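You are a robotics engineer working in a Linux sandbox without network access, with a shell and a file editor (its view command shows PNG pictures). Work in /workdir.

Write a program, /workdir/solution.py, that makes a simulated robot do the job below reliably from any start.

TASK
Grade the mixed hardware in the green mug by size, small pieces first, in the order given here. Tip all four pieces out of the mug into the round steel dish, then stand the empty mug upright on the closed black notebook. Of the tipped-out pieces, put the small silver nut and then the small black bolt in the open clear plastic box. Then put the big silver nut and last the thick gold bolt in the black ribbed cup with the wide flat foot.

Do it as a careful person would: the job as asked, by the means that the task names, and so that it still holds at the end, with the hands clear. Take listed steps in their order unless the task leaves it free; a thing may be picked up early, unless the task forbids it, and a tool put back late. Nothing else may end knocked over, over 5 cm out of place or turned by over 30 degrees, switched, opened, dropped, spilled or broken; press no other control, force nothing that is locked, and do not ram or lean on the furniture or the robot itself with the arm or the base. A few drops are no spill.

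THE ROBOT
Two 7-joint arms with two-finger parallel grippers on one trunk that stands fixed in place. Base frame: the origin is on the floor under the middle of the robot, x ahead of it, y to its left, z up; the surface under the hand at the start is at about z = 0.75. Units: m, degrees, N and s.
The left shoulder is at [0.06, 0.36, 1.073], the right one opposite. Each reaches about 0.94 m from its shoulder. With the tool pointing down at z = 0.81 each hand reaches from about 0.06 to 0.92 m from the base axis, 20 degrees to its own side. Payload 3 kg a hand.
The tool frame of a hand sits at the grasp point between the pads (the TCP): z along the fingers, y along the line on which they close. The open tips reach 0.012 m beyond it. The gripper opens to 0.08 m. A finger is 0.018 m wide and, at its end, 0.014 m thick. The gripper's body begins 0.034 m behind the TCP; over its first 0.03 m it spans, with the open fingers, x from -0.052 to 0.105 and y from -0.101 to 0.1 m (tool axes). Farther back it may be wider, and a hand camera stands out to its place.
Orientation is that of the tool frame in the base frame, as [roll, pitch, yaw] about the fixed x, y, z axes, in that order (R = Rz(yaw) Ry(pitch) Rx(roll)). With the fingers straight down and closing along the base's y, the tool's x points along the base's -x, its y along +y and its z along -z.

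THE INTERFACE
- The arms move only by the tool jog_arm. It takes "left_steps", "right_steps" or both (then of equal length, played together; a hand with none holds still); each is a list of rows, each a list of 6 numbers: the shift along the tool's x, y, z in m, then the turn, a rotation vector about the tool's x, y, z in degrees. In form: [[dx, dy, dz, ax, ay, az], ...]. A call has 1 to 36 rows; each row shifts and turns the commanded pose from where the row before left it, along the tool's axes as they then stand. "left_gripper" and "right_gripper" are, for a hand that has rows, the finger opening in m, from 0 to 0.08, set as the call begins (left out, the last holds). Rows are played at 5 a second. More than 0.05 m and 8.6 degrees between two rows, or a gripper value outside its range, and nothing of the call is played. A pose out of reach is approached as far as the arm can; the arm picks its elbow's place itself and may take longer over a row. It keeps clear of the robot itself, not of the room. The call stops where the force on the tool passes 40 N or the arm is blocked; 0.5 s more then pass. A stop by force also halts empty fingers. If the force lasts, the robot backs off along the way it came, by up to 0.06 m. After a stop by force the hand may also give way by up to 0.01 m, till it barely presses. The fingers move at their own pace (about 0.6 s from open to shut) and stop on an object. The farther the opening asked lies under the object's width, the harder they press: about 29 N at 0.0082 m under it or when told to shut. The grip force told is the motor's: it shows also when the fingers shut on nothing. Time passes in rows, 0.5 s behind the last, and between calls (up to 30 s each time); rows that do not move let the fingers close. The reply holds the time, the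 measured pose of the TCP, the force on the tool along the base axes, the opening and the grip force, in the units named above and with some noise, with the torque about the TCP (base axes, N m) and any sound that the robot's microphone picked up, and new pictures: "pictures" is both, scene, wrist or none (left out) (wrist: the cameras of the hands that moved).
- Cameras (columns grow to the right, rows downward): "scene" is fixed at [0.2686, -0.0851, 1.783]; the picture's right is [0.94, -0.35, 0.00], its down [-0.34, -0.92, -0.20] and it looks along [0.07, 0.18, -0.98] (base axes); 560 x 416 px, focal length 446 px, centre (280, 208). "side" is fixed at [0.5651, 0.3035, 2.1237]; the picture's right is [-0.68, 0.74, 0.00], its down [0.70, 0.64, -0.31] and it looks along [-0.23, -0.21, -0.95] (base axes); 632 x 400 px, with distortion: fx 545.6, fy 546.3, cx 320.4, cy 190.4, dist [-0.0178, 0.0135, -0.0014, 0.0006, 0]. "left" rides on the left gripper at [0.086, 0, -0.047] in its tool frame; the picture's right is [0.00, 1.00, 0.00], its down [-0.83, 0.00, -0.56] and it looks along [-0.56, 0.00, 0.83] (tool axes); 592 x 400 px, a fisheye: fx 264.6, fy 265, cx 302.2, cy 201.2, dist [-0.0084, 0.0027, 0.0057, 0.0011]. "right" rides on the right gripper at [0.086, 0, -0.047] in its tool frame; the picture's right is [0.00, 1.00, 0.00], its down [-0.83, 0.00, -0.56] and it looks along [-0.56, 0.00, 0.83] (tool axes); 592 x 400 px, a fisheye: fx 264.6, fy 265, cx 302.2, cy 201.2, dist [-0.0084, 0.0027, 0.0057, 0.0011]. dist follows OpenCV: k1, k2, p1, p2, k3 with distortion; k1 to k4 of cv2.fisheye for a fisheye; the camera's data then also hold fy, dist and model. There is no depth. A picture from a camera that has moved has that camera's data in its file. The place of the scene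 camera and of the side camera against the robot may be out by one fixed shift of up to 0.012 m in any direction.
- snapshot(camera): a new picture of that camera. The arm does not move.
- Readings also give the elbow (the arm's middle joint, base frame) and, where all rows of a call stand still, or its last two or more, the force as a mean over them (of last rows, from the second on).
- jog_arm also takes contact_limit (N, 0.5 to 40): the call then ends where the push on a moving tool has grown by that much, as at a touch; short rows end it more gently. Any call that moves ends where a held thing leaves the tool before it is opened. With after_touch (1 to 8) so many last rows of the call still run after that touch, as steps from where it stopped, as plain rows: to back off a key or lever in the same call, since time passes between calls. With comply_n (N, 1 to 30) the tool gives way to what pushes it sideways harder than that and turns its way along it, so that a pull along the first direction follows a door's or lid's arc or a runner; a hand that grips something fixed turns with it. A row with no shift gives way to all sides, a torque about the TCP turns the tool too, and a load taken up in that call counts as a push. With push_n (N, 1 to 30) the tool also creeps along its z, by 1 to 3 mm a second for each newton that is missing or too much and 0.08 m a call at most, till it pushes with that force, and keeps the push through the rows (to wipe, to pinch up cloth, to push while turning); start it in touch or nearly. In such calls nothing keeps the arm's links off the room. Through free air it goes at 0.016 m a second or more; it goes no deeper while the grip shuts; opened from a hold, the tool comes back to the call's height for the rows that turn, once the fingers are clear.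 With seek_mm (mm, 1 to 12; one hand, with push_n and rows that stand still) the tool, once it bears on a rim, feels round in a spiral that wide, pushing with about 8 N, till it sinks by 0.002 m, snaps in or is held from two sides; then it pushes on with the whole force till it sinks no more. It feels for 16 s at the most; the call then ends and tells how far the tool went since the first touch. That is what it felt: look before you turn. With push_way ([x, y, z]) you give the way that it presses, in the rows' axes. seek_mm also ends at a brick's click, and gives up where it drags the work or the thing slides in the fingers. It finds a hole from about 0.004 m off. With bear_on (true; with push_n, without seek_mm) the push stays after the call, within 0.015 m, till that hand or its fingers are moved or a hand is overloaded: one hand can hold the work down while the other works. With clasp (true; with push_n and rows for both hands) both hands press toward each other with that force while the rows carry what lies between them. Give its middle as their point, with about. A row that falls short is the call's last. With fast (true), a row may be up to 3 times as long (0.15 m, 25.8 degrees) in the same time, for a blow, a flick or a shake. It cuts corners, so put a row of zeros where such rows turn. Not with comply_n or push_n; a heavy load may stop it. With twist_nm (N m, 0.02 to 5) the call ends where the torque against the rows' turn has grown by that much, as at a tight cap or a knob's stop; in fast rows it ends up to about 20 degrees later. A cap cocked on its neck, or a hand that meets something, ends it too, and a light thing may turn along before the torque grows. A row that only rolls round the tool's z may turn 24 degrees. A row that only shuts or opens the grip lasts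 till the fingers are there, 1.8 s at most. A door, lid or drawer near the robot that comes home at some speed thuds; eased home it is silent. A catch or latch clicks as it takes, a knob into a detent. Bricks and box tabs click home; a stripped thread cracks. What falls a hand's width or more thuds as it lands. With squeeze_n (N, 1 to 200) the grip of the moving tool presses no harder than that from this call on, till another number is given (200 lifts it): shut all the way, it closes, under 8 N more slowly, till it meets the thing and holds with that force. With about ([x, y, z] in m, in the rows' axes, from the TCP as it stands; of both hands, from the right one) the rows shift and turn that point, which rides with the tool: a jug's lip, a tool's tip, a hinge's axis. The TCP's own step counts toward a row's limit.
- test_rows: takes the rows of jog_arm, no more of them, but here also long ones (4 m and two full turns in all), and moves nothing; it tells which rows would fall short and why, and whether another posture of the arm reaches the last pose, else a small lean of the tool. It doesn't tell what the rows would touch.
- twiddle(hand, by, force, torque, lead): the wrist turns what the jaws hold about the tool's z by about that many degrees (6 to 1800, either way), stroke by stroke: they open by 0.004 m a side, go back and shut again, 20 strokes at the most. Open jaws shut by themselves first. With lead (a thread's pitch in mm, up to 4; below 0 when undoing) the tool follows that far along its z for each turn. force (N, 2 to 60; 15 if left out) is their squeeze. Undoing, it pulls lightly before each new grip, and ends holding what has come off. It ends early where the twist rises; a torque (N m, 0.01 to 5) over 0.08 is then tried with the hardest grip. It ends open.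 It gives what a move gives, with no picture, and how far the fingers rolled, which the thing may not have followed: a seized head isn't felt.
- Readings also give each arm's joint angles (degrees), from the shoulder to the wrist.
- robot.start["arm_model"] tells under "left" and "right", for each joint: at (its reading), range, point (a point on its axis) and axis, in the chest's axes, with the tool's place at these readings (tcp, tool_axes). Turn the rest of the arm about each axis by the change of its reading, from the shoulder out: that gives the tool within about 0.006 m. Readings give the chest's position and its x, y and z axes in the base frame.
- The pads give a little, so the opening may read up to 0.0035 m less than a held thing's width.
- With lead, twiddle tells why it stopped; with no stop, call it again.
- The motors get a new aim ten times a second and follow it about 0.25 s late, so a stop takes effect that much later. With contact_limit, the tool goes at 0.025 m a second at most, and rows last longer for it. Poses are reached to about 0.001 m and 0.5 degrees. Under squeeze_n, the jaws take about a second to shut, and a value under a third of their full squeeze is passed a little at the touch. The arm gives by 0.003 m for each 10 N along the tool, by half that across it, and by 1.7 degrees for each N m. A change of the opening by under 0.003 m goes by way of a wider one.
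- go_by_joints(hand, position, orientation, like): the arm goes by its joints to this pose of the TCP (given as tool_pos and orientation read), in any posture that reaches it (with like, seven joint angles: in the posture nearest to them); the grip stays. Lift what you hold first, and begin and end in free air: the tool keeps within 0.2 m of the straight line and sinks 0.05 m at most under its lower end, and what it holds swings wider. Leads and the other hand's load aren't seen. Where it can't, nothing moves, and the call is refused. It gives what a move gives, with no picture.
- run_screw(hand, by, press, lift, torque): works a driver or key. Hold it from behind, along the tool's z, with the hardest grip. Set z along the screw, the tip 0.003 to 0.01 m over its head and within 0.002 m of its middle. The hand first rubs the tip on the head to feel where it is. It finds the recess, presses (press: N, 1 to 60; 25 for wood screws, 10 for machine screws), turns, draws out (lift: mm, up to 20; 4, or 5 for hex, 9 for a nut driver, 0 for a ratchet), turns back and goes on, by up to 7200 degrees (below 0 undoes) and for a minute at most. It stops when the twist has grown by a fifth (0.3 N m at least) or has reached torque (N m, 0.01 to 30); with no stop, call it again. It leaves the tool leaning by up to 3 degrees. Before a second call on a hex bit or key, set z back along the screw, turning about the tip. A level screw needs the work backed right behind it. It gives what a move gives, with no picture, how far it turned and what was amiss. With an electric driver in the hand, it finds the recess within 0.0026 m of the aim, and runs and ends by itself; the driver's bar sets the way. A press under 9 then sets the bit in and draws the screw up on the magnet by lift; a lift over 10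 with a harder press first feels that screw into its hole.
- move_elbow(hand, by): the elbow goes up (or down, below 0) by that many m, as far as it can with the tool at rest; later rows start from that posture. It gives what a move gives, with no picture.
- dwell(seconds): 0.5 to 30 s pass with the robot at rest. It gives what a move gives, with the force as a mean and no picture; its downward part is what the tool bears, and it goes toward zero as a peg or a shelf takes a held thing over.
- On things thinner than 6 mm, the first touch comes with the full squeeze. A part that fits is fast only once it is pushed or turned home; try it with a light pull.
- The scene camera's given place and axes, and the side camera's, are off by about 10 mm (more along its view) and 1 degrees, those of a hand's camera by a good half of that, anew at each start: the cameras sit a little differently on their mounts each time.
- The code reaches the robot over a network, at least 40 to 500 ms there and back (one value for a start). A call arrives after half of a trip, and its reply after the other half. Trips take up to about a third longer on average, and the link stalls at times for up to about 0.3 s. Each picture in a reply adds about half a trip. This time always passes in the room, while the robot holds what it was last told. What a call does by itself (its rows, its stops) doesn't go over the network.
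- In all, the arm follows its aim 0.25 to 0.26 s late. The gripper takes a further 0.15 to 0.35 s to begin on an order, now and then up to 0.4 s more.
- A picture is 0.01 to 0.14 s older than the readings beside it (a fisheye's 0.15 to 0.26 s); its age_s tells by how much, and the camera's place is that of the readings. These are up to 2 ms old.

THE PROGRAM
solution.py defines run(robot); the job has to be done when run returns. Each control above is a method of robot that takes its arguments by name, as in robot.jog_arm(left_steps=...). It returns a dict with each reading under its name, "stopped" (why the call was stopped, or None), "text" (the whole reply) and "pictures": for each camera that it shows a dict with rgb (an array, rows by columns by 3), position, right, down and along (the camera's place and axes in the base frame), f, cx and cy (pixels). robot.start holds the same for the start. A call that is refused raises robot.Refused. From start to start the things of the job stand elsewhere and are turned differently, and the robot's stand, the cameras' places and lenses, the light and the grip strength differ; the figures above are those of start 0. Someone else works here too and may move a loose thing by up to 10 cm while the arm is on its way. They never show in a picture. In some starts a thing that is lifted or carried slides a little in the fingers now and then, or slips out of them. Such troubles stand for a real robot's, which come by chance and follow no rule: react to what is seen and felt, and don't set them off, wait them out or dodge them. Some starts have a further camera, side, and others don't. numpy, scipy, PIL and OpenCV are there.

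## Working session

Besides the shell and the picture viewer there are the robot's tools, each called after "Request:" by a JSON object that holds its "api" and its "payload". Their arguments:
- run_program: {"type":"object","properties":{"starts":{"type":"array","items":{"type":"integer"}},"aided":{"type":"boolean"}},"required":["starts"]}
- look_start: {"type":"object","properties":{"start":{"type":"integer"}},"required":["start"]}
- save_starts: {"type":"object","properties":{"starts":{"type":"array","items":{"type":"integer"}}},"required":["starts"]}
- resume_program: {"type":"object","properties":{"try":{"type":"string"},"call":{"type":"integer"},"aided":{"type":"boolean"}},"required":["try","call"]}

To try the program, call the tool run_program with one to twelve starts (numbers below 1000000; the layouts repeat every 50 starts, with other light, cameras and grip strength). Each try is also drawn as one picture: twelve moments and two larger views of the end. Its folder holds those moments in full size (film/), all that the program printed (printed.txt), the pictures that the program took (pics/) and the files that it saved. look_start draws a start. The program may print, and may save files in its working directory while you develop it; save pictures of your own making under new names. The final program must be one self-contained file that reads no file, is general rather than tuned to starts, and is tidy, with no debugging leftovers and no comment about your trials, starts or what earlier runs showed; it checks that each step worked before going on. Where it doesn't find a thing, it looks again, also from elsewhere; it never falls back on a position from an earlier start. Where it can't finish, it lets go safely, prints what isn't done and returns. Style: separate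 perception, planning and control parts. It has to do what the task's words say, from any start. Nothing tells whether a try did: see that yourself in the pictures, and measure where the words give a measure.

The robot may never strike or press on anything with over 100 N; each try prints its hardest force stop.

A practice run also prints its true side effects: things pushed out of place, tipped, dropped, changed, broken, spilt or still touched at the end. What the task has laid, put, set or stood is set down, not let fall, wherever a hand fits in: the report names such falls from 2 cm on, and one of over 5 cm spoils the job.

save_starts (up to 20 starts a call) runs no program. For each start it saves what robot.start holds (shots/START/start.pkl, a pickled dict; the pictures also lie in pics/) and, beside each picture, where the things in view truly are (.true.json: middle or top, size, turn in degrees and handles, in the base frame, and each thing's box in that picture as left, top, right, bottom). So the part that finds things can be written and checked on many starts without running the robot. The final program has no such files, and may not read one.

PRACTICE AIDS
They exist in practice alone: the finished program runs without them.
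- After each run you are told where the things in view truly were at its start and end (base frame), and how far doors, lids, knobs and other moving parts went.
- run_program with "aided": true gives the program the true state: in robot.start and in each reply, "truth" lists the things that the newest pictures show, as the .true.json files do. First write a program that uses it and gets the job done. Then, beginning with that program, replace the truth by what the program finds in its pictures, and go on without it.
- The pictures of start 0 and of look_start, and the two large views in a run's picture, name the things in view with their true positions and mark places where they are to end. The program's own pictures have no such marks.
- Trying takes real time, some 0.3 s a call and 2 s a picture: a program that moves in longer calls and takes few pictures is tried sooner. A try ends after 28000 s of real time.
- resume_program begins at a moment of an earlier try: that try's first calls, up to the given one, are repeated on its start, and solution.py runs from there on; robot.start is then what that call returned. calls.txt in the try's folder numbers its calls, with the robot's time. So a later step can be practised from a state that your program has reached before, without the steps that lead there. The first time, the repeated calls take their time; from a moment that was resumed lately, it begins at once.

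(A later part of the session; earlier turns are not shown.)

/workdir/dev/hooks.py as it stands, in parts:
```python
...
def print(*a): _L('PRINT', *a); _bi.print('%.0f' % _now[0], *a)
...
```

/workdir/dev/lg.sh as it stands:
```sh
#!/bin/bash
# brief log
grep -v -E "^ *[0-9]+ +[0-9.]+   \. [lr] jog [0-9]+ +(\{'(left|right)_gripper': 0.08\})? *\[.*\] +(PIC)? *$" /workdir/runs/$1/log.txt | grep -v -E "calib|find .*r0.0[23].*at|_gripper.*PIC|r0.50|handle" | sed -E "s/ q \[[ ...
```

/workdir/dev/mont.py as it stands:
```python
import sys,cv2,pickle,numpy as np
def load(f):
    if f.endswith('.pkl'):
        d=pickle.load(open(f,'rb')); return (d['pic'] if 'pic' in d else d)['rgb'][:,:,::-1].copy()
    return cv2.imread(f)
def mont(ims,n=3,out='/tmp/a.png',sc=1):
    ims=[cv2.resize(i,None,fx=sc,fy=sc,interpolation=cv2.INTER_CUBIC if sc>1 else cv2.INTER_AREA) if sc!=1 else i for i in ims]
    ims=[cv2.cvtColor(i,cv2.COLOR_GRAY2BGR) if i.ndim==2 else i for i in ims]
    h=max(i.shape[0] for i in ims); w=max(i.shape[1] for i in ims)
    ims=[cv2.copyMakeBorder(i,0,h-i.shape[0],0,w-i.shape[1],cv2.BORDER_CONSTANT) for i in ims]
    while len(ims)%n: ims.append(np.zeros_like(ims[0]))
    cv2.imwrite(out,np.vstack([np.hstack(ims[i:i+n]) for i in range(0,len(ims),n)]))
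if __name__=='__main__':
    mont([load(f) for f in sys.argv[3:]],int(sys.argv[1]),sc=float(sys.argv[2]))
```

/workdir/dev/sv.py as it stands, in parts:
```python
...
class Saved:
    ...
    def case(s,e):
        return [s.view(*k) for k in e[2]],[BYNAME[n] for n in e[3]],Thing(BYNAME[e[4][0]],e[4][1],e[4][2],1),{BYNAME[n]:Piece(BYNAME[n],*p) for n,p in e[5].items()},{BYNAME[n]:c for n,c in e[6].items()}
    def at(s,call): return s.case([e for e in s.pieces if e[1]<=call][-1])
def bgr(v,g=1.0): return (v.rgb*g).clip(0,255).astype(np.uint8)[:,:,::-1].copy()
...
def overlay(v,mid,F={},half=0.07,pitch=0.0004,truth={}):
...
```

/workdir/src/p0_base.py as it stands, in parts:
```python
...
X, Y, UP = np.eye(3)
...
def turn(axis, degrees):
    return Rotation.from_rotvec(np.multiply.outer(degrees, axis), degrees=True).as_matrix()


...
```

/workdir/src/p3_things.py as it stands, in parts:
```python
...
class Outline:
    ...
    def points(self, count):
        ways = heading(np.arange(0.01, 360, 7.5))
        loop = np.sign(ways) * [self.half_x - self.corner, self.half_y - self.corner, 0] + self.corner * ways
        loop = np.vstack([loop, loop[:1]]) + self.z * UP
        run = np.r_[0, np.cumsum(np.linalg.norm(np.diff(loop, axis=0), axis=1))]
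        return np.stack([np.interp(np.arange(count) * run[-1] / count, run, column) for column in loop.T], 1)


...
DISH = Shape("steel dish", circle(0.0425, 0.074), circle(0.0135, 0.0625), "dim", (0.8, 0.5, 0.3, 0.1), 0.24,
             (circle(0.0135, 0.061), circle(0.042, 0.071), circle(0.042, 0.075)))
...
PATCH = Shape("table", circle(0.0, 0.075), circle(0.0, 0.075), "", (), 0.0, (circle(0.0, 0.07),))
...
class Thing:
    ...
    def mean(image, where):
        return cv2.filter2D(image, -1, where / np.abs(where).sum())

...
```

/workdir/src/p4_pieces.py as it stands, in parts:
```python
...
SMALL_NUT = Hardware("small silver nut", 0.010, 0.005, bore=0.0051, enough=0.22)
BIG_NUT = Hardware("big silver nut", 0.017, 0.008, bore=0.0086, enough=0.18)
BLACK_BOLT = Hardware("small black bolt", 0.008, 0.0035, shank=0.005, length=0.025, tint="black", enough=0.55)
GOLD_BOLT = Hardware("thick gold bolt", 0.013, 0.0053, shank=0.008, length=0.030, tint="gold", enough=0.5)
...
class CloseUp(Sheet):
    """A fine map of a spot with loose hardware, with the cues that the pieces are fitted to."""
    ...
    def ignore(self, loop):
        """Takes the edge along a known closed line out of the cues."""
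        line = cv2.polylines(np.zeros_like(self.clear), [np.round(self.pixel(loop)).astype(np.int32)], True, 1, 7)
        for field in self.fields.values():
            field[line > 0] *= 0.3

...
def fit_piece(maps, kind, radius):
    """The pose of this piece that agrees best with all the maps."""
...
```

```bash
cd /workdir && for s in 0 1 2; do echo "=== $s"; dev/lg.sh 014_start$s 120 | grep -v -E "silhouette|find (steel|black note|green)" ; done
```

```text
=== 0
9 . r 8 c: 4.0 [433.1 -159.7 837.4] w35.6 
10 . r 3 g: 0.0 [432.9 -159.6 837.8] w6.4 
12 inhand pivot 2 tilt 43 true 45
18 inhand pivot 8 tilt 37 true 40
20 . r 9 c: 4.0 [630.9 -82. 853.3] w6.4 STOP6
21 . r 3 g: 0.03 [630. -81.4 853.2] w30.1 
23 empty True
29 piece small nut 0.58 tilt 2 at [-33.2 -15.4 2.4] err [-1. -0.8 0.4]
29 piece black bolt 0.94 tilt 91 at [-0.1 3.6 3.8] err [-0.9 0.2 0.8]
29 piece big nut 0.46 tilt 89 at [51.8 -17.4 8.8] err [-0. 0.2 0.8]
29 piece gold bolt 0.91 tilt 0 at [-10.2 3.3 17.7] err [-1. -0.1 -0.3]
29 grasp small nut firm cost 0.0 width 10.1 open 20.2 at [336. 8.2 776.7] lean 0 0.2s
32 . l 5 c: 3.0 [335.6 7.3 777.5] w20.0 
33 . l 3 g: 0.0 [335.6 7.3 777.6] w9.4 
35 find clear box 1 r0.12 z750 0.57 at [362. 314.8] err [-1. -1.2]
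35 release clear box at [11.8 17.7 27.6] tips 15.6 lean 4 2.4s
37 . l 14 c: 3.0 [374.4 332.3 779.4] w9.4 
38 . l 3 g: 0.0134 [374.3 332.3 779.4] w13.1 
42 piece clear box | small nut 0.33 tilt 11 at [11.5 17. 2.8] err [-1.3 0.6 0.3]
47 piece black bolt 1.01 tilt 92 at [0. 3.6 3.7] err [-0.8 0.2 0.6]
47 piece big nut 0.36 tilt 86 at [51.5 -16.9 8.8] err [-0.3 0.7 0.8]
47 piece gold bolt 0.92 tilt 0 at [-10.3 3.3 17.6] err [-1.1 -0.1 -0.4]
47 grasp black bolt cost 5.6 width 10.9 open 22.4 at [371.5 41.4 776.7] lean 0 0.2s
47 grasp black bolt cost 5.6 width 10.9 open 22.4 at [371.5 41.4 776.7] lean 0 0.2s
50 . l 6 c: 3.0 [371.6 44.5 776.6] w22.9 STOP6
52 . l 3 g: 0.0 [371.6 44.8 776.6] w8.3 
53 release steel dish at [-23.9 -20.1 12.7] tips 0.7 lean 0 0.3s
55 . l 12 c: 3.0 [346.1 3.5 777.2] w8.3 
56 . l 3 g: 0.0123 [346.1 3.6 777.2] w12.1 
62 piece black bolt 1.19 tilt 93 at [-11.3 -33. 3.6] err [-1.1 -0.4 0.6]
62 piece big nut 0.48 tilt 89 at [51.7 -17.5 8.9] err [-0.1 0.1 0.8]
62 piece gold bolt 0.88 tilt 0 at [-10.3 3.5 17.7] err [-1.1 0.1 -0.3]
62 grasp black bolt firm cost 0.2 width 5.9 open 17.3 at [358.7 -8. 776.7] lean 0 0.3s
65 . l 7 c: 3.0 [359. -8.8 776.5] w16.9 STOP7
67 . l 3 g: 0.0 [359. -8.8 776.4] w3.7 
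69 find clear box 1 r0.12 z750 0.53 at [361.6 314.8] err [-1.4 -1.2]
69 release clear box at [-13.5 -25. 30.9] tips 18.9 lean 10 1.3s
71 . l 14 c: 3.0 [348.3 291.7 786.3] w3.7 
72 . l 3 g: 0.0090 [348.3 291.6 786.4] w9.8 
76 piece clear box | black bolt 1.20 tilt 92 at [-14.1 -12.3 2.9] err [-1.5 0.3 -0.6]
76 piece clear box | small nut 0.35 tilt 9 at [11.4 16.5 3.2] err [-1. 0.1 0.7]
81 piece big nut 0.36 tilt 88 at [51.4 -17.1 8.8] err [-0.4 0.5 0.8]
81 piece gold bolt 0.88 tilt 1 at [-10.4 3.3 17.5] err [-1.2 -0.1 -0.5]
81 grasp big nut cost 5.9 width 9.5 open 19.8 at [408.9 9.3 776.7] lean 0 0.3s
81 grasp big nut cost 5.9 width 9.5 open 19.8 at [408.9 9.3 776.7] lean 0 0.3s
84 . l 9 c: 3.0 [408.6 11. 776.5] w19.6 
85 . l 3 g: 0.0 [408.4 11.1 776.7] w7.7 
86 release steel dish at [-11.2 -25.6 12.7] tips 0.7 lean 0 0.3s
88 . l 11 c: 3.0 [359. 0.6 776.8] w7.7 STOP11
89 . l 3 g: 0.012 [359. 0.5 776.8] w11.6 
95 piece big nut 0.41 tilt 93 at [0.7 -32.2 8.8] err [-1.1 -0.6 0.7]
95 piece gold bolt 0.85 tilt 1 at [-10.3 3.9 17.5] err [-1.1 -0.5 -0.5]
95 grasp big nut firm cost 0.1 width 8.6 open 18.6 at [370. -8.5 776.7] lean 0 0.5s
98 . l 9 c: 3.0 [369.8 -9.7 776.6] w18.3 
99 . l 3 g: 0.0 [369.9 -9.5 776.4] w8.0 
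101 find black cup 1 r0.12 z750 1.05 at [539.2 78.8] err [-0.8 -0.2]
101 release black cup at [0.1 0.1 16.1] tips 4.1 lean 0 0.4s
103 . l 10 c: 3.0 [538.2 76.1 766.6] w8.0 
104 . l 3 g: 0.012 [538.2 76.1 766.7] w12.0 
108 piece black cup | big nut 0.62 tilt 91 at [1.5 0.8 9. ] err [-1.3 -0.2 0.5]
113 piece gold bolt 0.93 tilt 1 at [-10.4 3.9 17.4] err [-1.2 -0.5 -0.6]
113 DRAG gold bolt (array([358.4, 27.6, 810.5]), array([31. , -18.2, 0. ]))
115 . l 7 c: 2.0 [358.3 26.9 811.8] w0.0 STOP6
116 . l 16 push_n: 3 [388.9 8.2 807.4] w0.0 
122 piece gold bolt 1.02 tilt 94 at [9.1 -15.4 5.5] err [-0.7 0.2 0.5]
122 grasp gold bolt firm cost -0.0 width 7.8 open 17.8 at [378.3 8.2 776.7] lean 0 0.4s
125 . l 8 c: 3.0 [379.1 6.3 776.2] w17.7 STOP8
127 . l 3 g: 0.0 [379.2 6.4 776.2] w6.7 
129 find black cup 1 r0.12 z750 1.01 at [537.6 76. ] err [-0.4 0. ]
129 release black cup at [0.1 -0.1 30.3] tips 18.3 lean 0 0.2s
131 . l 7 c: 3.0 [539.1 74.8 783.2] w6.8 STOP7
132 . l 3 g: 0.012 [539.1 74.7 783.5] w11.8 
136 piece black cup | gold bolt 1.33 tilt 94 at [0.9 -7.4 5.5] err [-0.5 -0.4 -0. ]
136 piece black cup | big nut 0.66 tilt 8 at [10.9 11.2 5.3] err [-0.5 0.2 0.7]
137 END
=== 1
9 . r 9 c: 4.0 [382.5 -209.9 834.7] w35.8 
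10 . r 3 g: 0.0 [382.4 -209.7 834.9] w6.4 
12 inhand pivot 0 tilt 45 true 45
18 inhand pivot 6 tilt 39 true 40
20 . r 9 c: 4.0 [658.7 -150.8 850.1] w6.1 STOP5
21 . r 3 g: 0.03 [658.8 -150.9 850.1] w29.9 
23 empty True
29 piece small nut 0.34 tilt 89 at [-53.4 11.6 5.8] err [0.4 1.4 0.3]
29 piece black bolt 0.95 tilt 96 at [-28.6 31.4 3.9] err [0.2 1.2 0.4]
29 piece big nut 0.48 tilt 3 at [-31.7 1. 4.6] err [1.1 0.8 0.1]
29 piece gold bolt 1.04 tilt 94 at [-37.2 -10.6 6.1] err [0.6 0.2 0.6]
29 grasp small nut None 0.4s
29 grasp small nut None 0.4s
29 grasp gold bolt firm cost 5.1 width 13.2 open 23.1 at [315. -34.5 776.2] lean 0 0.4s
32 . l 7 c: 3.0 [315. -34.4 777.4] w23.0 
33 . l 3 g: 0.0 [315. -34.3 777.4] w6.8 
34 release steel dish at [30.8 -8.1 12.7] tips 0.7 lean 0 0.2s
36 . l 11 c: 3.0 [368.5 -23.7 777.8] w6.8 
37 . l 3 g: 0.012 [368.5 -23.9 778.3] w11.5 
43 piece small nut 0.41 tilt 88 at [-54.9 18.3 5.4] err [0.9 1.1 -0.1]
43 piece black bolt 0.92 tilt 93 at [-28.7 31.6 3.4] err [0.1 1.4 -0.1]
43 piece big nut 0.54 tilt 1 at [-18. 13.6 4.5] err [0.8 0.4 0. ]
43 piece gold bolt 1.06 tilt 94 at [18.8 6.7 6.2] err [0.6 0.5 0.8]
43 grasp small nut None 0.3s
43 grasp small nut None 0.3s
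43 grasp black bolt None 0.2s
43 DRAG small nut (array([289.4, 0.9, 785.6]), array([19. , -30.6, 0. ]))
45 . l 11 c: 2.0 [289.9 0.3 786.3] w0.3 STOP10
46 . l 15 push_n: 3 [308. -29.5 783.8] w0.3 
52 piece small nut 0.44 tilt 6 at [-47. 2.4 3. ] err [0.8 0.4 0.5]
52 piece black bolt 0.84 tilt 96 at [-28.7 32.1 3.3] err [0.1 1.1 -0.2]
52 piece big nut 0.52 tilt 3 at [-17.9 14.2 4.6] err [0.9 0.2 0.2]
52 piece gold bolt 1.03 tilt 96 at [18.8 7.5 5.9] err [0.6 0.5 0.5]
52 grasp small nut firm cost 4.8 width 11.3 open 13.8 at [293.3 -13.9 776.2] lean 0 0.1s
55 . l 8 c: 3.0 [292.4 -13.4 776.3] w13.9 STOP8
57 . l 3 g: 0.0 [292.6 -12.9 777.3] w10.5 
59 find clear box 1 r0.12 z750 0.57 at [336.8 388.8] err [0.8 -0.2]
59 release clear box at [26.3 -13.9 33.1] tips 21.1 lean 8 2.3s
61 . l 14 c: 3.0 [364.8 374.3 785.3] w9.5 
62 . l 3 g: 0.0145 [364.3 374.6 785.1] w14.4 
66 piece clear box | small nut 0.42 tilt 10 at [24.8 -13.9 2.9] err [0.6 0.9 -0.1]
71 piece black bolt 1.06 tilt 92 at [-25.4 28.1 4. ] err [0.4 0.9 0.5]
71 piece big nut 0.54 tilt 2 at [-18.1 13.6 4.4] err [0.7 0.4 -0. ]
71 piece gold bolt 1.03 tilt 93 at [18.8 6.8 6.2] err [0.6 0.6 0.7]
71 grasp black bolt firm cost 6.6 width 12.9 open 19.7 at [306.1 11.3 776.2] lean 0 0.3s
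74 . l 7 c: 3.0 [304.5 9.9 776.3] w20.0 STOP7
76 . l 3 g: 0.0 [304.4 10. 776.8] w7.8 
78 find clear box 1 r0.12 z750 0.57 at [336.8 388.8] err [0.8 -0.2]
78 release clear box at [-20. 10. 43.3] tips 31.3 lean 20 2.2s
80 . l 11 c: 3.0 [317.4 400.9 798.6] w7.8 
81 . l 3 g: 0.0118 [317.3 400.9 798.6] w12.1 
85 piece clear box | black bolt 1.11 tilt 95 at [-22.6 11.3 2.1] err [0.2 1.1 -1.8]
85 piece clear box | small nut 0.39 tilt 10 at [24.3 -14. 2.9] err [0.1 0.8 -0.1]
90 piece big nut 0.54 tilt 2 at [-20.6 -0.2 4.4] err [0.2 0.6 -0.1]
90 piece gold bolt 0.99 tilt 96 at [18.6 6.9 5.9] err [0.4 0.7 0.4]
90 grasp big nut firm cost 0.0 width 17.1 open 27.1 at [318.2 -15.4 776.2] lean 0 0.3s
93 . l 7 c: 3.0 [318.4 -14.8 776.3] w28.2 
94 . l 3 g: 0.0 [318.5 -14.9 776.5] w16.7 
96 find black cup 1 r0.12 z750 0.96 at [746. 218.8] err [1. 0.8]
96 release black cup at [0.2 0.9 34.5] tips 22.5 lean 0 0.2s
98 . l 6 c: 3.0 [747.1 218. 788.9] w16.7 
99 . l 3 g: 0.0207 [747.1 218. 789. ] w20.3 
103 piece black cup | big nut 0.72 tilt 9 at [1.8 0.2 5.5] err [0.8 0.2 0.5]
108 piece gold bolt 1.06 tilt 95 at [18.7 6.8 5.9] err [0.5 0.6 0.4]
108 grasp gold bolt firm cost 0.0 width 8.2 open 18.3 at [357.5 -8.4 776.2] lean 0 0.4s
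111 . l 8 c: 3.0 [358.1 -8.1 776.6] w18.7 
112 . l 3 g: 0.0 [358.2 -8.1 776.6] w6.6 
114 find black cup 1 r0.12 z750 0.95 at [746. 218.8] err [1. 0.8]
114 release black cup at [0. 0.5 23.2] tips 11.2 lean 0 0.1s
116 . l 8 c: 3.0 [746. 220.3 776.3] w6.6 
117 . l 3 g: 0.012 [746. 220.5 776.4] w11.6 
121 piece black cup | gold bolt 1.00 tilt 72 at [-6.4 1.3 13.5] err [0.8 1.3 0.6]
121 piece black cup | big nut 0.44 tilt 8 at [3. 0.4 5.3] err [1.2 0.4 0.3]
122 END
=== 2
9 . r 9 c: 4.0 [381.6 -161. 837.6] w36.5 
10 . r 3 g: 0.0 [381.4 -160.8 837.9] w6.4 
12 inhand pivot 4 tilt 41 true 42
18 inhand pivot 20 tilt 25 true 26
20 . r 9 c: 4.0 [624.2 -98. 857.5] w5.8 STOP6
21 . r 3 g: 0.03 [623.5 -98.8 857.8] w29.9 
23 empty True
29 piece small nut 0.40 tilt 8 at [-21.9 -21.2 3.9] err [-0.7 0.2 2.4]
29 piece black bolt 0.97 tilt 91 at [2.5 -21.4 5.3] err [-0.3 -0. 2.7]
29 piece big nut 0.30 tilt 91 at [-24.2 46.7 10.2] err [-1. -0.9 2.6]
29 piece gold bolt 0.85 tilt 94 at [2.7 38.3 7. ] err [-1.1 -0.3 2.5]
29 grasp small nut firm cost 0.5 width 10.6 open 20.7 at [268.7 43.7 777.1] lean 0 0.2s
32 . l 5 c: 3.0 [267.6 44.4 777.1] w21.1 
33 . l 3 g: 0.0 [267.7 44.4 777.2] w9.4 
35 find clear box 1 r0.12 z751 0.57 at [304. 290.4] err [-1. -1.6]
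35 release clear box at [28.6 7.2 39.7] tips 27.7 lean 14 3.2s
37 . l 12 c: 3.0 [332.4 297.7 792.4] w9.3 
38 . l 3 g: 0.0134 [332.4 297.7 792.4] w13.4 
42 piece clear box | small nut 0.28 tilt 13 at [19.2 11.2 5.2] err [0.2 -1.4 3.2]
47 piece black bolt 0.97 tilt 90 at [2.7 -21.5 5.3] err [-0.1 -0.1 2.7]
47 piece big nut 0.30 tilt 87 at [-23.3 46.6 9.6] err [-0.1 -1. 2.1]
47 piece gold bolt 0.95 tilt 95 at [3. 38.3 6.8] err [-0.8 -0.3 2.2]
47 grasp black bolt firm cost 0.1 width 5.5 open 19.0 at [296.1 45.2 777.1] lean 0 0.3s
50 . l 6 c: 3.0 [295.7 43.8 776.8] w18.4 
51 . l 3 g: 0.0 [295.8 43.8 777.1] w3.9 
53 find clear box 1 r0.12 z751 0.57 at [304. 290.4] err [-1. -1.6]
53 release clear box at [-25. -7. 40.4] tips 28.4 lean 26 2.6s
55 . l 12 c: 3.0 [278.9 282.1 794.3] w3.9 
56 . l 3 g: 0.0090 [278.8 282. 794.3] w9.6 
60 piece clear box | black bolt 0.94 tilt 95 at [-42.2 -7. 3.2] err [-0.2 -0.6 0.2]
60 piece clear box | small nut 0.30 tilt 10 at [18. 11.7 4.5] err [-1. -0.9 2.4]
65 piece big nut 0.29 tilt 90 at [-24. 46.6 10. ] err [-0.8 -1. 2.4]
65 piece gold bolt 0.89 tilt 94 at [2.6 38.3 7.3] err [-1.2 -0.3 2.8]
65 grasp big nut None 0.4s
65 grasp big nut None 0.4s
65 grasp gold bolt firm cost 3.3 width 8.4 open 15.3 at [294.9 103.4 777.1] lean 0 0.4s
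68 . l 8 c: 3.0 [295.5 103.2 777.7] w15.0 
69 . l 3 g: 0.0 [295.4 103.1 777.7] w6.7 
70 release steel dish at [-14.9 -14.8 12.2] tips 0.2 lean 0 0.2s
72 . l 11 c: 3.0 [278.4 51.1 779.2] w6.7 
73 . l 3 g: 0.012 [278.4 51. 779.2] w11.6 
79 piece big nut 0.35 tilt 90 at [-23.9 46.5 9.9] err [-0.7 -1.1 2.4]
79 piece gold bolt 0.96 tilt 91 at [-15.1 -15.1 7.6] err [-0.9 0.3 3. ]
79 grasp big nut cost 5.1 width 9.1 open 17.3 at [273.3 104.9 777.1] lean 0 0.3s
79 grasp big nut cost 5.1 width 9.1 open 17.3 at [273.3 104.9 777.1] lean 0 0.3s
82 . l 9 c: 3.0 [275.4 106.4 778.6] w17.4 
83 . l 3 g: 0.0 [275.4 106.4 778.6] w7.8 
84 release steel dish at [21.8 9.1 12.7] tips 0.7 lean 0 0.4s
86 . l 11 c: 3.0 [315.5 74.7 778.4] w7.8 STOP11
87 . l 3 g: 0.012 [315.5 74.7 778.4] w11.6 
93 piece big nut 0.32 tilt 85 at [15.4 15.2 9.6] err [-0.4 -0.4 2.1]
93 piece gold bolt 0.96 tilt 98 at [-15.3 -15.7 6.5] err [-1.1 -0.3 1.9]
93 grasp big nut firm cost 0.3 width 9.6 open 19.8 at [308.6 81.6 777.1] lean 0 0.3s
96 . l 9 c: 3.0 [309.4 80.7 776.3] w19.7 STOP9
98 . l 3 g: 0.0 [310.1 81.6 777.2] w7.8 
100 find black cup 1 r0.12 z751 0.99 at [551.2 194.4] err [0.2 -0.6]
100 release black cup at [-0.1 -0.4 16.5] tips 4.5 lean 0 0.2s
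102 . l 9 c: 3.0 [550.8 195. 770.8] w7.8 
103 . l 3 g: 0.012 [550.9 195.1 770.8] w11.9 
107 piece black cup | big nut 0.44 tilt 91 at [-2.7 -0.7 11.8] err [-1.3 -0.3 3.8]
112 piece gold bolt 0.97 tilt 93 at [-15.3 -15.3 7.3] err [-1.1 0.1 2.7]
112 grasp gold bolt firm cost -0.0 width 7.9 open 17.9 at [277.9 51.1 777.1] lean 0 0.4s
115 . l 8 c: 3.0 [278.4 50.8 777.7] w18.1 
116 . l 3 g: 0.0 [278.3 50.6 777.8] w6.4 
118 find black cup 1 r0.12 z751 1.00 at [550.8 194.4] err [-0.2 -0.6]
118 release black cup at [0. 0.3 33.1] tips 21.1 lean 0 0.1s
120 . l 6 c: 3.0 [551.6 194.7 787.6] w6.4 
121 . l 3 g: 0.012 [551.6 194.6 787.7] w11.4 
125 piece black cup | gold bolt 0.94 tilt 2 at [14.8 -4.1 22.6] err [-1.2 0.3 4.5]
125 piece black cup | big nut 0.44 tilt 101 at [-4. -2.1 11.5] err [-1. -1.7 3.4]
126 END
```

```bash
cd /workdir && cat dev/sv.py dev/hooks.py dev/t10.py dev/resume.py dev/build.py
```

```text
import sys,pickle,glob,os,time
sys.path.insert(0,'/workdir/dev')
from mont import mont
for f in sorted(glob.glob('/workdir/src/p[0-7]_*.py')): exec(compile(open(f).read(),f,'exec'))
np.set_printoptions(precision=1,suppress=True,linewidth=160)
KINDS=[SMALL_NUT,BLACK_BOLT,BIG_NUT,GOLD_BOLT]; BYNAME={x.name:x for x in KINDS+[MUG,DISH,NOTEBOOK,BOX,CUP,PATCH]}
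class Saved:
    def __init__(s,name):
        s.name=name; s.S=pickle.load(open(f'/workdir/runs/{name}/saved.pkl','rb'))
        s.pics={e[1]:e[2] for e in s.S if e[0]=='pic'}; s.mount={e[1]:e[2] for e in s.S if e[0]=='mount'}
        s.pieces=[e for e in s.S if e[0]=='pieces']; s.things=[e for e in s.S if e[0]=='thing']
    def view(s,call,side=None):
        r=dict(s.pics[call]); side=side or list(r['pictures'])[0]
        r['pictures']={side:{**r['pictures'][side],'rgb':cv2.imdecode(r['pictures'][side]['rgb'],1)}}
        return View(r,side,s.mount[side])
    def case(s,e):
        return [s.view(*k) for k in e[2]],[BYNAME[n] for n in e[3]],Thing(BYNAME[e[4][0]],e[4][1],e[4][2],1),{BYNAME[n]:Piece(BYNAME[n],*p) for n,p in e[5].items()},{BYNAME[n]:c for n,c in e[6].items()}
    def at(s,call): return s.case([e for e in s.pieces if e[1]<=call][-1])
def bgr(v,g=1.0): return (v.rgb*g).clip(0,255).astype(np.uint8)[:,:,::-1].copy()
def u8(a,lo,hi): return np.clip((a-lo)/(hi-lo)*255,0,255).astype(np.uint8)
def overlay(v,mid,F={},half=0.07,pitch=0.0004,truth={}):
    s=Sheet(v,mid,half,pitch); im=bgr(s,1.4)
    for k,col in zip(KINDS,((0,0,255),(255,0,255),(0,255,0),(255,255,0))):
        if k in F:
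            for part in k.parts:
                q=(s.pixel(F[k].placed(part))*16).astype(np.int32); a,b=np.split(q,2)
                cv2.polylines(im,[a,b]+[np.array(x) for x in zip(a,b)][::(1 if len(a)==6 else 4)],True,col,1,cv2.LINE_AA,4)
        if truth.get(k) is not None: cv2.circle(im,tuple(int(x) for x in s.pixel(truth[k])),2,col,-1)
    return im


# ---- development hooks (not part of the final program) ----
import pickle as _pk, time as _time, traceback as _tb, builtins as _bi
np.set_printoptions(precision=1, suppress=True, linewidth=200)
_log = open('log.txt', 'w'); _T = {}; _now = [0.0, 0]; _saved = []
_NAMES = {SMALL_NUT: 'six-millimetre nut', BLACK_BOLT: 'short five-millimetre bolt', BIG_NUT: 'ten-millimetre nut', GOLD_BOLT: 'short eight-millimetre bolt',
          MUG: 'mug', DISH: 'steel parts dish', NOTEBOOK: 'notebook', BOX: 'spares box', CUP: 'ribbed end cap'}
def _L(*a): _bi.print('%3d %5.1f' % (_now[1], _now[0]), *a, file=_log, flush=True)
def print(*a): _L('PRINT', *a); _bi.print('%.0f' % _now[0], *a)
class _Robot:
    def __init__(s, r): s._r = r; s.start = r.start; s.Refused = r.Refused; s._take(r.start)
    def _take(s, r):
        _now[0] = r['time_s']; r['_call'] = _now[1]
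        for t in r.get('truth') or []: _T[t['name']] = t
        if r.get('pictures'):
            q = {k: v for k, v in r.items() if k not in ('text', 'pictures', 'arm_model')}
            q['pictures'] = {k: {**p, 'rgb': cv2.imencode('.png', p['rgb'])[1]} for k, p in r['pictures'].items() if k in ('left', 'right')}
            _saved.append(('pic', _now[1], q))
    def __getattr__(s, n):
        def call(**k):
            r = getattr(s._r, n)(**k); _now[1] += 1; s._take(r)
            for side in ('left', 'right'):
                if side + '_steps' in k or k.get('hand') == side:
                    _L('  .', side[0], n[:3], len(k.get(side + '_steps', [])), {a: b for a, b in k.items() if a in ('contact_limit', 'push_n', side + '_gripper')} or '', np.array(r[side + '_tool_pos']) * 1e3,
                       'w%.1f' % (r[side + '_width'] * 1e3), 'f', np.array(r[side + '_contact_force']), 'q', np.round(r[side + '_joint angles']).astype(int), 'PIC' if r.get('pictures') else '', (r['stopped'] or '')[:70])
            return r
        return call
_vi = View.__init__
def _view_init(self, reply, side, mount=np.zeros(6)): _vi(self, reply, side, mount); self.key = (reply['_call'], side)
View.__init__ = _view_init
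def _true(x):
    t = _T.get(_NAMES.get(x))
    if not t: return None
    c = np.array(t['centre'])
    if x is MUG and t.get('handles'): c = c - 0.019 * unit(at(np.subtract(t['handles'][0], t['centre']), 0))
    return c
def _wrap(name, after):
    f = globals()[name]
    def g(*a, **k):
        t = _time.process_time(); r = f(*a, **k); after(r, _time.process_time() - t, *a, **k); return r
    globals()[name] = g
def _a_thing(r, dt, views, shape, middle, reach, yaws, enough, taken=()):
    c = _true(shape); _saved.append(('thing', _now[1], [v.key for v in views], shape.name, middle, reach, r and (r.foot, r.yaw, r.score), c))
    _L('find', shape.name, len(views), 'r%.2f z%.0f' % (reach, middle[2] * 1e3), 'NONE' if r is None else '%.2f' % r.score + ' at %s' % (r.foot[:2] * 1e3) + (' err %s' % ((r.foot - c)[:2] * 1e3) if c is not None else ''))
def _a_pieces(r, dt, views, kinds, site):
    _saved.append(('pieces', _now[1], [v.key for v in views], [k.name for k in kinds], (site.shape.name, site.foot, site.yaw), {k.name: (p.middle, p.axes, p.score) for k, p in r.items()}, {k.name: _true(k) for k in kinds}))
    for k in kinds:
        c = _true(k); p = r.get(k)
        _L('piece', site.shape.name, '|', k.name, 'UNSEEN' if p is None else '%.2f tilt %.0f' % (p.score, np.degrees(np.arccos(0.99999 * p.axes[2, 2]))) + ' at %s' % ((p.middle - site.floor) * 1e3),
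           '' if c is None else ('err %s' % ((p.middle - c) * 1e3) if p else 'true %s' % ((c - site.floor) * 1e3)))
_wrap('best_match', _a_thing); _wrap('find_pieces', _a_pieces)
_wrap('calibrate', lambda r, dt, views, table: (_saved.append(('mount', views[0].key[1], r[0])), _L('calib', r[0] * 1e3, r[1] * 1e3)))
_wrap('plan_grasp', lambda r, dt, reach, piece, *a: _L('grasp', piece.kind.name, r and 'firm' * int(r.firm) + ' cost %.1f width %.1f open %.1f at %s lean %.0f' % (r.cost, r.width * 1e3, r.opening * 1e3, r.pose[0] * 1e3, np.degrees(np.arccos(-0.999999 * r.pose[1][2, 2]))), '%.1fs' % dt))
_wrap('plan_release', lambda r, dt, reach, grasp, opening, vessel, *a: _L('release', vessel.shape.name, r and 'at %s tips %.1f lean %.0f' % ((r[0] - vessel.floor) * 1e3, (r[0][2] - TIP - vessel.floor[2]) * 1e3, np.degrees(np.arccos(-0.999999 * r[1][2, 2]))), '%.1fs' % dt))
_wrap('plan_drag', lambda r, dt, reach, piece, *a: _L('DRAG', piece.kind.name, r and (r[0][0] * 1e3, r[1] * 1e3)))
_wrap('mug_in_hand', lambda r, dt, view, hold: _L('inhand', 'pivot %.0f' % np.degrees(Rotation.from_matrix(r[1] @ hold[1].T).magnitude()), 'tilt %.0f' % np.degrees(np.arccos((view.tool[1] @ r[1])[2, 2])), 'true', _T.get('mug', {}).get('tilt')))
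_wrap('best_silhouette', lambda r, dt, view, poses: _L('silhouette %.2f' % r[1], (poses[r[0]][0] - poses[len(poses) // 2][0]) * 1e3))
_wrap('mug_is_empty', lambda r, dt, *a: _L('empty', r))
_wrap('handle_side', lambda r, dt, *a: _L('handle', r))
_run = run
def run(robot):
    try: _run(_Robot(robot))
    except Exception: _L(_tb.format_exc()); _bi.print(_tb.format_exc()[-400:])
    finally: _pk.dump(_saved, open('saved.pkl', 'wb')); _L('END')
# refit saved piece cases:  t10.py run[:call] ...
from sv import *
ims=[]
for a in sys.argv[1:]:
    run,_,call=a.partition(':'); s=Saved(run)
    for e in s.pieces:
        if call and e[1] not in [int(c) for c in call.split(',')]: continue
        V,K,site,F0,T=s.case(e); t=time.process_time(); F=find_pieces(V,K,site)
        print(run,e[1],site.shape.name[:9],'%.0fs'%(time.process_time()-t),' | '.join(k.name.split()[1][0]+k.name[0]+(' --' if k not in F else ' %.2f t%.0f e%.1f'%(F[k].score,np.degrees(np.arccos(F[k].axes[2,2])),np.linalg.norm((F[k].middle-T[k])[:2])*1e3 if T[k] is not None else -1)) for k in K),flush=True)
        ims.append(overlay(V[len(V)//2],site.floor,F,truth=T))
mont(ims,4)

def _resumed(robot):
    import json
    name, call, done = json.load(open('/workdir/dev/resume.json'))
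    S = _pk.load(open(f'/workdir/runs/{name}/saved.pkl', 'rb')); _now[1] = call
    robot.start['_call'] = call
    bench = Bench(robot); by = {x.name: x for x in (MUG, DISH, NOTEBOOK, BOX, CUP)}
    for e in S:
        if e[0] == 'mount': getattr(bench, e[1]).mount = e[2]; _saved.append(e)
        if e[0] == 'thing' and e[1] <= call and e[6] and (e[5] > 0.05) and (by[e[3]] is not MUG or e[6][2] > 0.3):
            bench.things[by[e[3]]] = Thing(by[e[3]], *e[6])
    bench.table = bench.things[DISH].foot[2]
    g = Grading(bench)
    for kind, _ in ORDER[:done]: g.loose.remove(kind)
    for kind, shape in ORDER[done:]: g.run(kind, shape)
    bench.park(g.hand)
_run = _resumed
import glob,sys
s=''.join(open(f).read() for f in sorted(glob.glob('/workdir/src/p[0-9]_*.py')))
if 'final' not in sys.argv: s+=open('/workdir/dev/hooks.py').read()
for extra in sys.argv[1:]:
    if extra.endswith('.py'): s+=open(extra).read()
open('/workdir/solution.py','w').write(s); compile(s,'solution.py','exec'); print(len(s.splitlines()),'lines')
```

```bash
cd /workdir && cat > dev/t11.py <<'E'
# show the views of one saved inspection: t11.py run call
from sv import *
s=Saved(sys.argv[1]); V,K,site,F,T=s.at(int(sys.argv[2]))
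ims=[cv2.resize(bgr(v,1.2),(444,300),interpolation=cv2.INTER_AREA) for v in V]
ov=[cv2.resize(overlay(v,site.floor,F,half=0.09,truth=T),(300,300),interpolation=cv2.INTER_AREA) for v in V]
for v in V: print(v.key,(v.eye-site.floor)*1e3)
mont([np.hstack([a,b]) for a,b in zip(ims,ov)],2)
E
OMP_NUM_THREADS=1 python3 dev/t11.py 014_start10 47
```

```text
Traceback (most recent call last):
  File "/workdir/dev/t11.py", line 6, in <module>
    for v in V: print(v.key,(v.eye-site.floor)*1e3)
                      ^^^^^
AttributeError: 'View' object has no attribute 'key'
```

View /tmp/a.png

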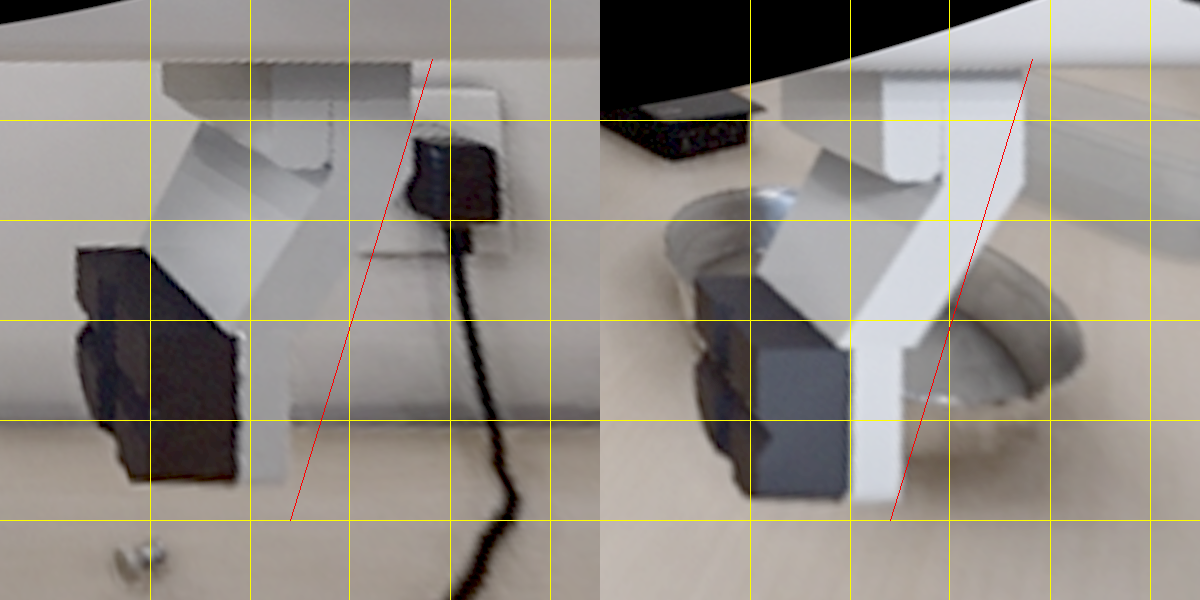

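```bash
cd /workdir && sed -i 's/print(v.key,/print(/' dev/t11.py && OMP_NUM_THREADS=1 python3 dev/t11.py 014_start10 47
```

```text
[ 25.2  -4.6 162.5]
[ 13.2  16.3 166.2]
[ -9.8  16.3 177.4]
[-20.4   3.6 155. ]
[-14.8 -14.2 175.1]
```

View /tmp/a.png

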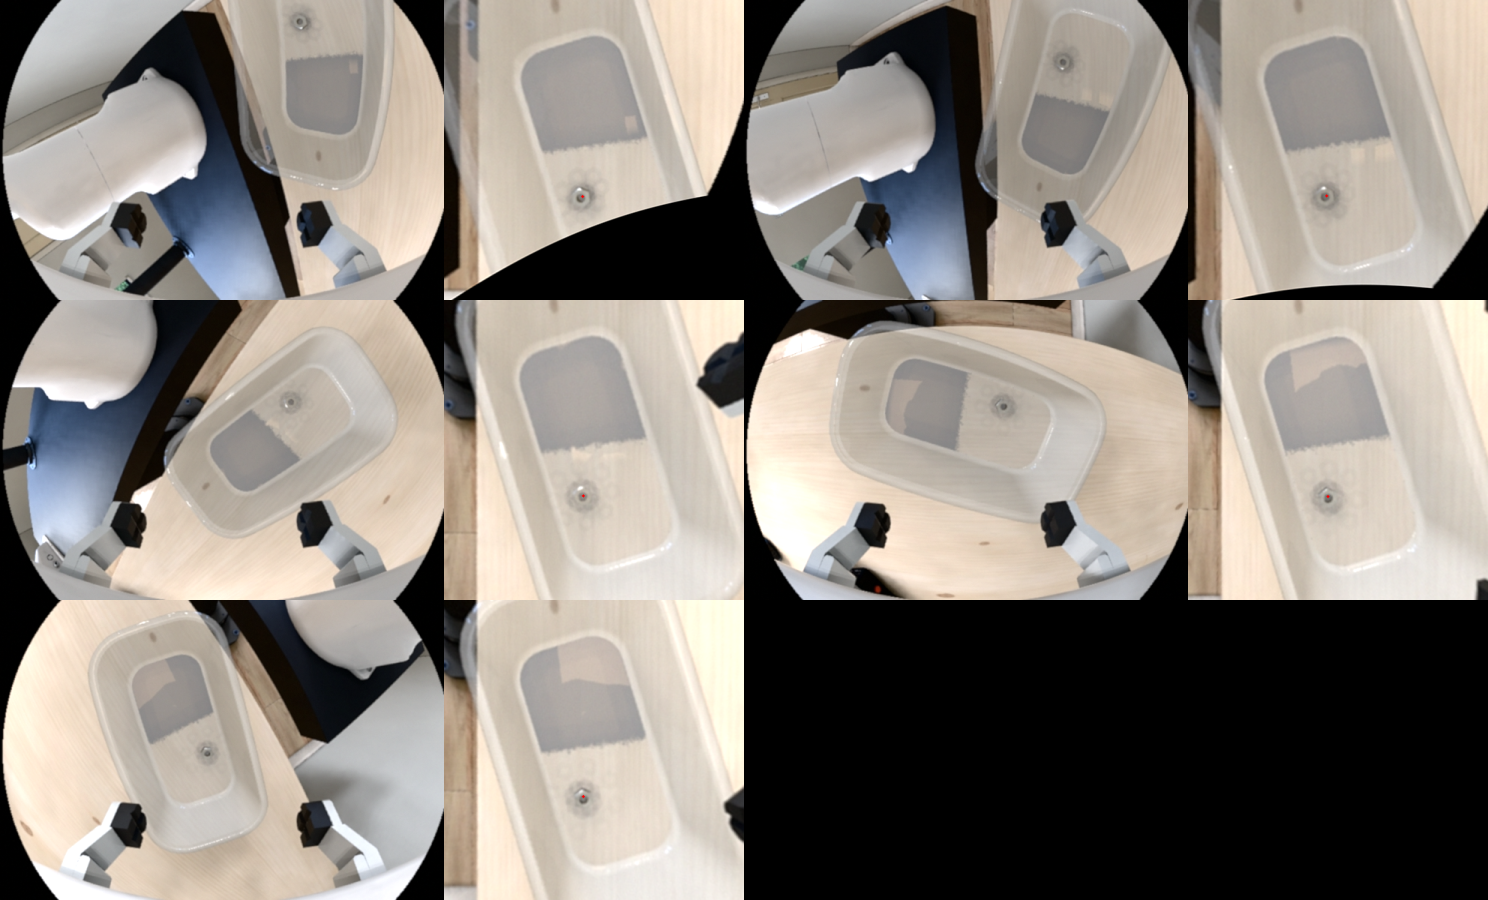

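```bash
cd /workdir && cat > dev/t12.py <<'E'
# raw fit of one kind on saved cases in vessels
from sv import *
for a in sys.argv[1:]:
    run,_,call=a.partition(':'); s=Saved(run)
    for e in s.pieces:
        if call and e[1] not in [int(c) for c in call.split(',')]: continue
        V,K,site,F0,T=s.case(e)
        if site.shape is DISH and not call: continue
        if K[0] is not SMALL_NUT: continue
        r=site.shape.walls[0].half_x
        maps=[CloseUp(v,site.floor,r+0.03) for v in V]
        if site.shape is not PATCH:
            for m in maps: m.ignore(site.foot + site.shape.base.points(90) @ turn(UP, site.yaw).T)
        out=[]
        for k in (SMALL_NUT,BIG_NUT,BLACK_BOLT,GOLD_BOLT)[:1 if call=='' and 0 else 4]:
            p=fit_piece(maps,k,r); out.append('%s %.2f e%.0f'%(k.name[:7],p.score,np.linalg.norm((p.middle-T[SMALL_NUT])[:2])*1e3))
        print(run,e[1],site.shape.name[:9],len(V),'h%.0f'%np.mean([(v.eye-site.floor)[2]*1e3 for v in V]),' | '.join(out),flush=True)
E
OMP_NUM_THREADS=1 python3 dev/t12.py 014_start10 & OMP_NUM_THREADS=1 python3 dev/t12.py 014_start0 014_start1 014_start2 014_start3 014_start37 011_start7; wait
```

```text
014_start0 42 clear box 3 h163 small s 0.33 e1 | big sil 0.12 e1 | small b 0.35 e2 | thick g 0.08 e2
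014_start10 42 clear box 3 h170 small s 0.21 e1 | big sil 0.19 e67 | small b 0.15 e2 | thick g 0.04 e87
014_start1 66 clear box 3 h160 small s 0.42 e1 | big sil 0.17 e78 | small b 0.45 e1 | thick g 0.13 e1
014_start10 47 clear box 5 h167 small s 0.20 e1 | big sil 0.10 e8 | small b 0.15 e1 | thick g 0.03 e88
014_start2 42 clear box 3 h161 small s 0.28 e1 | big sil 0.11 e8 | small b 0.21 e1 | thick g 0.04 e73
014_start10 50 table 3 h191 small s 0.21 e113 | big sil 0.21 e135 | small b 0.31 e117 | thick g 0.36 e99
014_start3 57 clear box 3 h153 small s 0.24 e1 | big sil 0.10 e11 | small b 0.19 e1 | thick g 0.05 e72
014_start10 58 table 5 h137 small s 0.10 e42 | big sil 0.08 e49 | small b 0.13 e9 | thick g 0.08 e12
014_start37 42 clear box 3 h145 small s 0.33 e1 | big sil 0.11 e4 | small b 0.18 e1 | thick g 0.11 e4
014_start10 63 table 5 h169 small s 0.17 e69 | big sil 0.12 e70 | small b 0.21 e69 | thick g 0.36 e125
011_start7 82 clear box 5 h146 small s 0.33 e2 | big sil 0.10 e2 | small b 0.12 e6 | thick g 0.09 e3
014_start10 68 table 5 h135 small s 0.14 e69 | big sil 0.13 e66 | small b 0.03 e182 | thick g 0.02 e177
014_start10 73 table 5 h128 small s 0.08 e141 | big sil 0.07 e68 | small b 0.02 e128 | thick g 0.02 e129
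014_start10 83 black cup 5 h145 small s 0.15 e532 | big sil 0.18 e546 | small b 0.55 e539 | thick g 0.25 e541
```

```bash
cd /workdir && for s in 3 37; do echo "=== $s"; dev/lg.sh 014_start$s 120 | grep -v -E "silhouette|find (steel|black note|green)" | grep -E "PRINT|DRAG|release|piece (clear|black cup)|grasp|STOP|g: 0.0 " ; done
```

```text
=== 3
10 . r 3 g: 0.0 [381.5 -258. 836.2] w7.0 
20 . r 9 c: 4.0 [672.5 -184.3 851.2] w6.6 STOP4
29 grasp small nut cost 6.1 width 9.9 open 18.9 at [440.6 48.8 776.5] lean 0 0.2s
29 grasp small nut cost 6.1 width 9.9 open 18.9 at [440.6 48.8 776.5] lean 0 0.2s
32 . l 5 c: 3.0 [439.7 49.3 776.3] w19.3 STOP5
34 . l 3 g: 0.0 [439.6 49.3 777.3] w9.5 
35 release steel dish at [7.3 -23.6 12.7] tips 0.7 lean 0 0.3s
37 . l 12 c: 3.0 [407.7 41. 777.2] w9.5 STOP12
44 grasp small nut firm cost -0.0 width 10.0 open 19.0 at [416.5 32.9 776.5] lean 0 0.2s
48 . l 3 g: 0.0 [416.7 33.3 776.9] w9.4 
50 release clear box at [11.1 17.7 25.5] tips 13.5 lean 0 1.7s
57 piece clear box | small nut 0.24 tilt 24 at [12.2 15.3 4.6] err [0.6 -0.7 1.9]
62 grasp black bolt firm cost 1.4 width 9.5 open 20.0 at [404.9 69.2 776.5] lean 0 0.2s
66 . l 3 g: 0.0 [404.2 67.6 776.9] w8.1 
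68 release clear box at [-17.9 -23.3 29.7] tips 17.7 lean 8 1.1s
75 piece clear box | black bolt 1.14 tilt 94 at [-20. -22.9 3.1] err [0.4 -0.9 -0.6]
75 piece clear box | small nut 0.25 tilt 12 at [12.4 15.1 3.6] err [0.8 -0.9 0.9]
80 grasp big nut cost 11.4 width 15.8 open 20.6 at [386.9 99.5 779.8] lean 0 0.3s
80 grasp big nut cost 11.4 width 15.8 open 20.6 at [386.9 99.5 779.8] lean 0 0.3s
84 . l 3 g: 0.0 [387.6 100.5 779.7] w0.0 
86 PRINT the big nut is not in the black cup: the fingers have missed the big silver nut; trying again
91 grasp big nut None 0.3s
91 grasp gold bolt firm cost 0.2 width 8.0 open 24.7 at [370.6 73.8 776.5] lean 0 0.4s
95 . l 3 g: 0.0 [370.7 73.7 776.4] w6.8 
96 release steel dish at [30.5 -1.4 12.6] tips 0.6 lean 0 0.3s
98 . l 12 c: 3.0 [431.2 65. 776.2] w6.8 STOP12
105 grasp big nut cost 4.5 width 17.7 open 26.8 at [372.4 95.9 776.5] lean 0 0.2s
105 grasp big nut cost 4.5 width 17.7 open 26.8 at [372.4 95.9 776.5] lean 0 0.2s
109 . l 3 g: 0.0 [373. 96.2 777. ] w16.6 
110 release steel dish at [-8.7 -21.4 13.1] tips 1.1 lean 0 0.3s
119 grasp big nut firm cost 0.0 width 17.1 open 27.1 at [386.1 51.3 776.5] lean 0 0.3s
123 . l 3 g: 0.0 [386.4 50.6 776.8] w16.5 
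125 release black cup at [-0. -0. 34.5] tips 22.5 lean 0 0.5s
132 piece black cup | big nut 0.65 tilt 6 at [-0.4 1.2 5.3] err [0.4 -0.6 0.6]
137 grasp gold bolt firm cost 0.1 width 8.7 open 18.8 at [432.3 65.5 776.5] lean 0 0.3s
141 . l 3 g: 0.0 [432.6 65.1 776.6] w7.1 
143 release black cup at [-0.5 -0.6 22.8] tips 10.8 lean 0 0.1s
150 piece black cup | gold bolt 1.13 tilt 74 at [3.4 -6.2 12.3] err [1.2 -1. -0.4]
150 piece black cup | big nut 0.51 tilt 6 at [-0.7 1.5 4.3] err [0.1 -0.3 -0.4]
=== 37
10 . r 3 g: 0.0 [531.5 -159.3 834.6] w6.5 
20 . r 9 c: 4.0 [743.9 -135.3 848.7] w6.7 STOP5
29 grasp small nut firm cost 4.7 width 7.9 open 13.7 at [552.4 111.4 780.1] lean 0 0.4s
33 . l 3 g: 0.0 [553. 112.2 779.9] w4.6 
35 release clear box at [10. 0.8 25.5] tips 13.5 lean 0 1.5s
42 piece clear box | small nut 0.33 tilt 86 at [7.4 0.9 5. ] err [0.8 -0.1 -0.4]
47 grasp black bolt firm cost 2.2 width 11.4 open 22.8 at [572.1 64.9 776.8] lean 0 0.3s
51 . l 3 g: 0.0 [572.2 65.3 777.7] w3.9 
53 release clear box at [-29.1 3.2 25.5] tips 13.5 lean 0 1.2s
60 piece clear box | black bolt 1.04 tilt 96 at [-9.8 -16.3 4. ] err [0.8 -0.3 0.7]
60 piece clear box | small nut 0.38 tilt 87 at [8.2 1. 5.1] err [0.8 -0. -0.3]
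65 grasp big nut firm cost 0.1 width 8.7 open 18.4 at [571.1 41.2 776.8] lean 0 0.4s
69 . l 3 g: 0.0 [570.9 42.1 777.1] w7.7 
71 release black cup at [-1. 0.2 19.9] tips 7.9 lean 14 0.4s
78 piece black cup | big nut 0.46 tilt 74 at [13.4 -6.1 9.4] err [0.4 -2.1 1. ]
83 grasp gold bolt firm cost 1.3 width 7.2 open 18.1 at [597.8 97.1 780.1] lean 0 0.5s
87 . l 3 g: 0.0 [599.7 97.5 779.1] w6.7 
89 release black cup at [-1.8 0.5 32.6] tips 20.6 lean 12 0.2s
96 piece black cup | gold bolt 1.20 tilt 48 at [1.9 0.6 18.4] err [1.1 -0.4 2. ]
96 piece black cup | big nut UNSEEN true [12.8 -4. 8.4]
```

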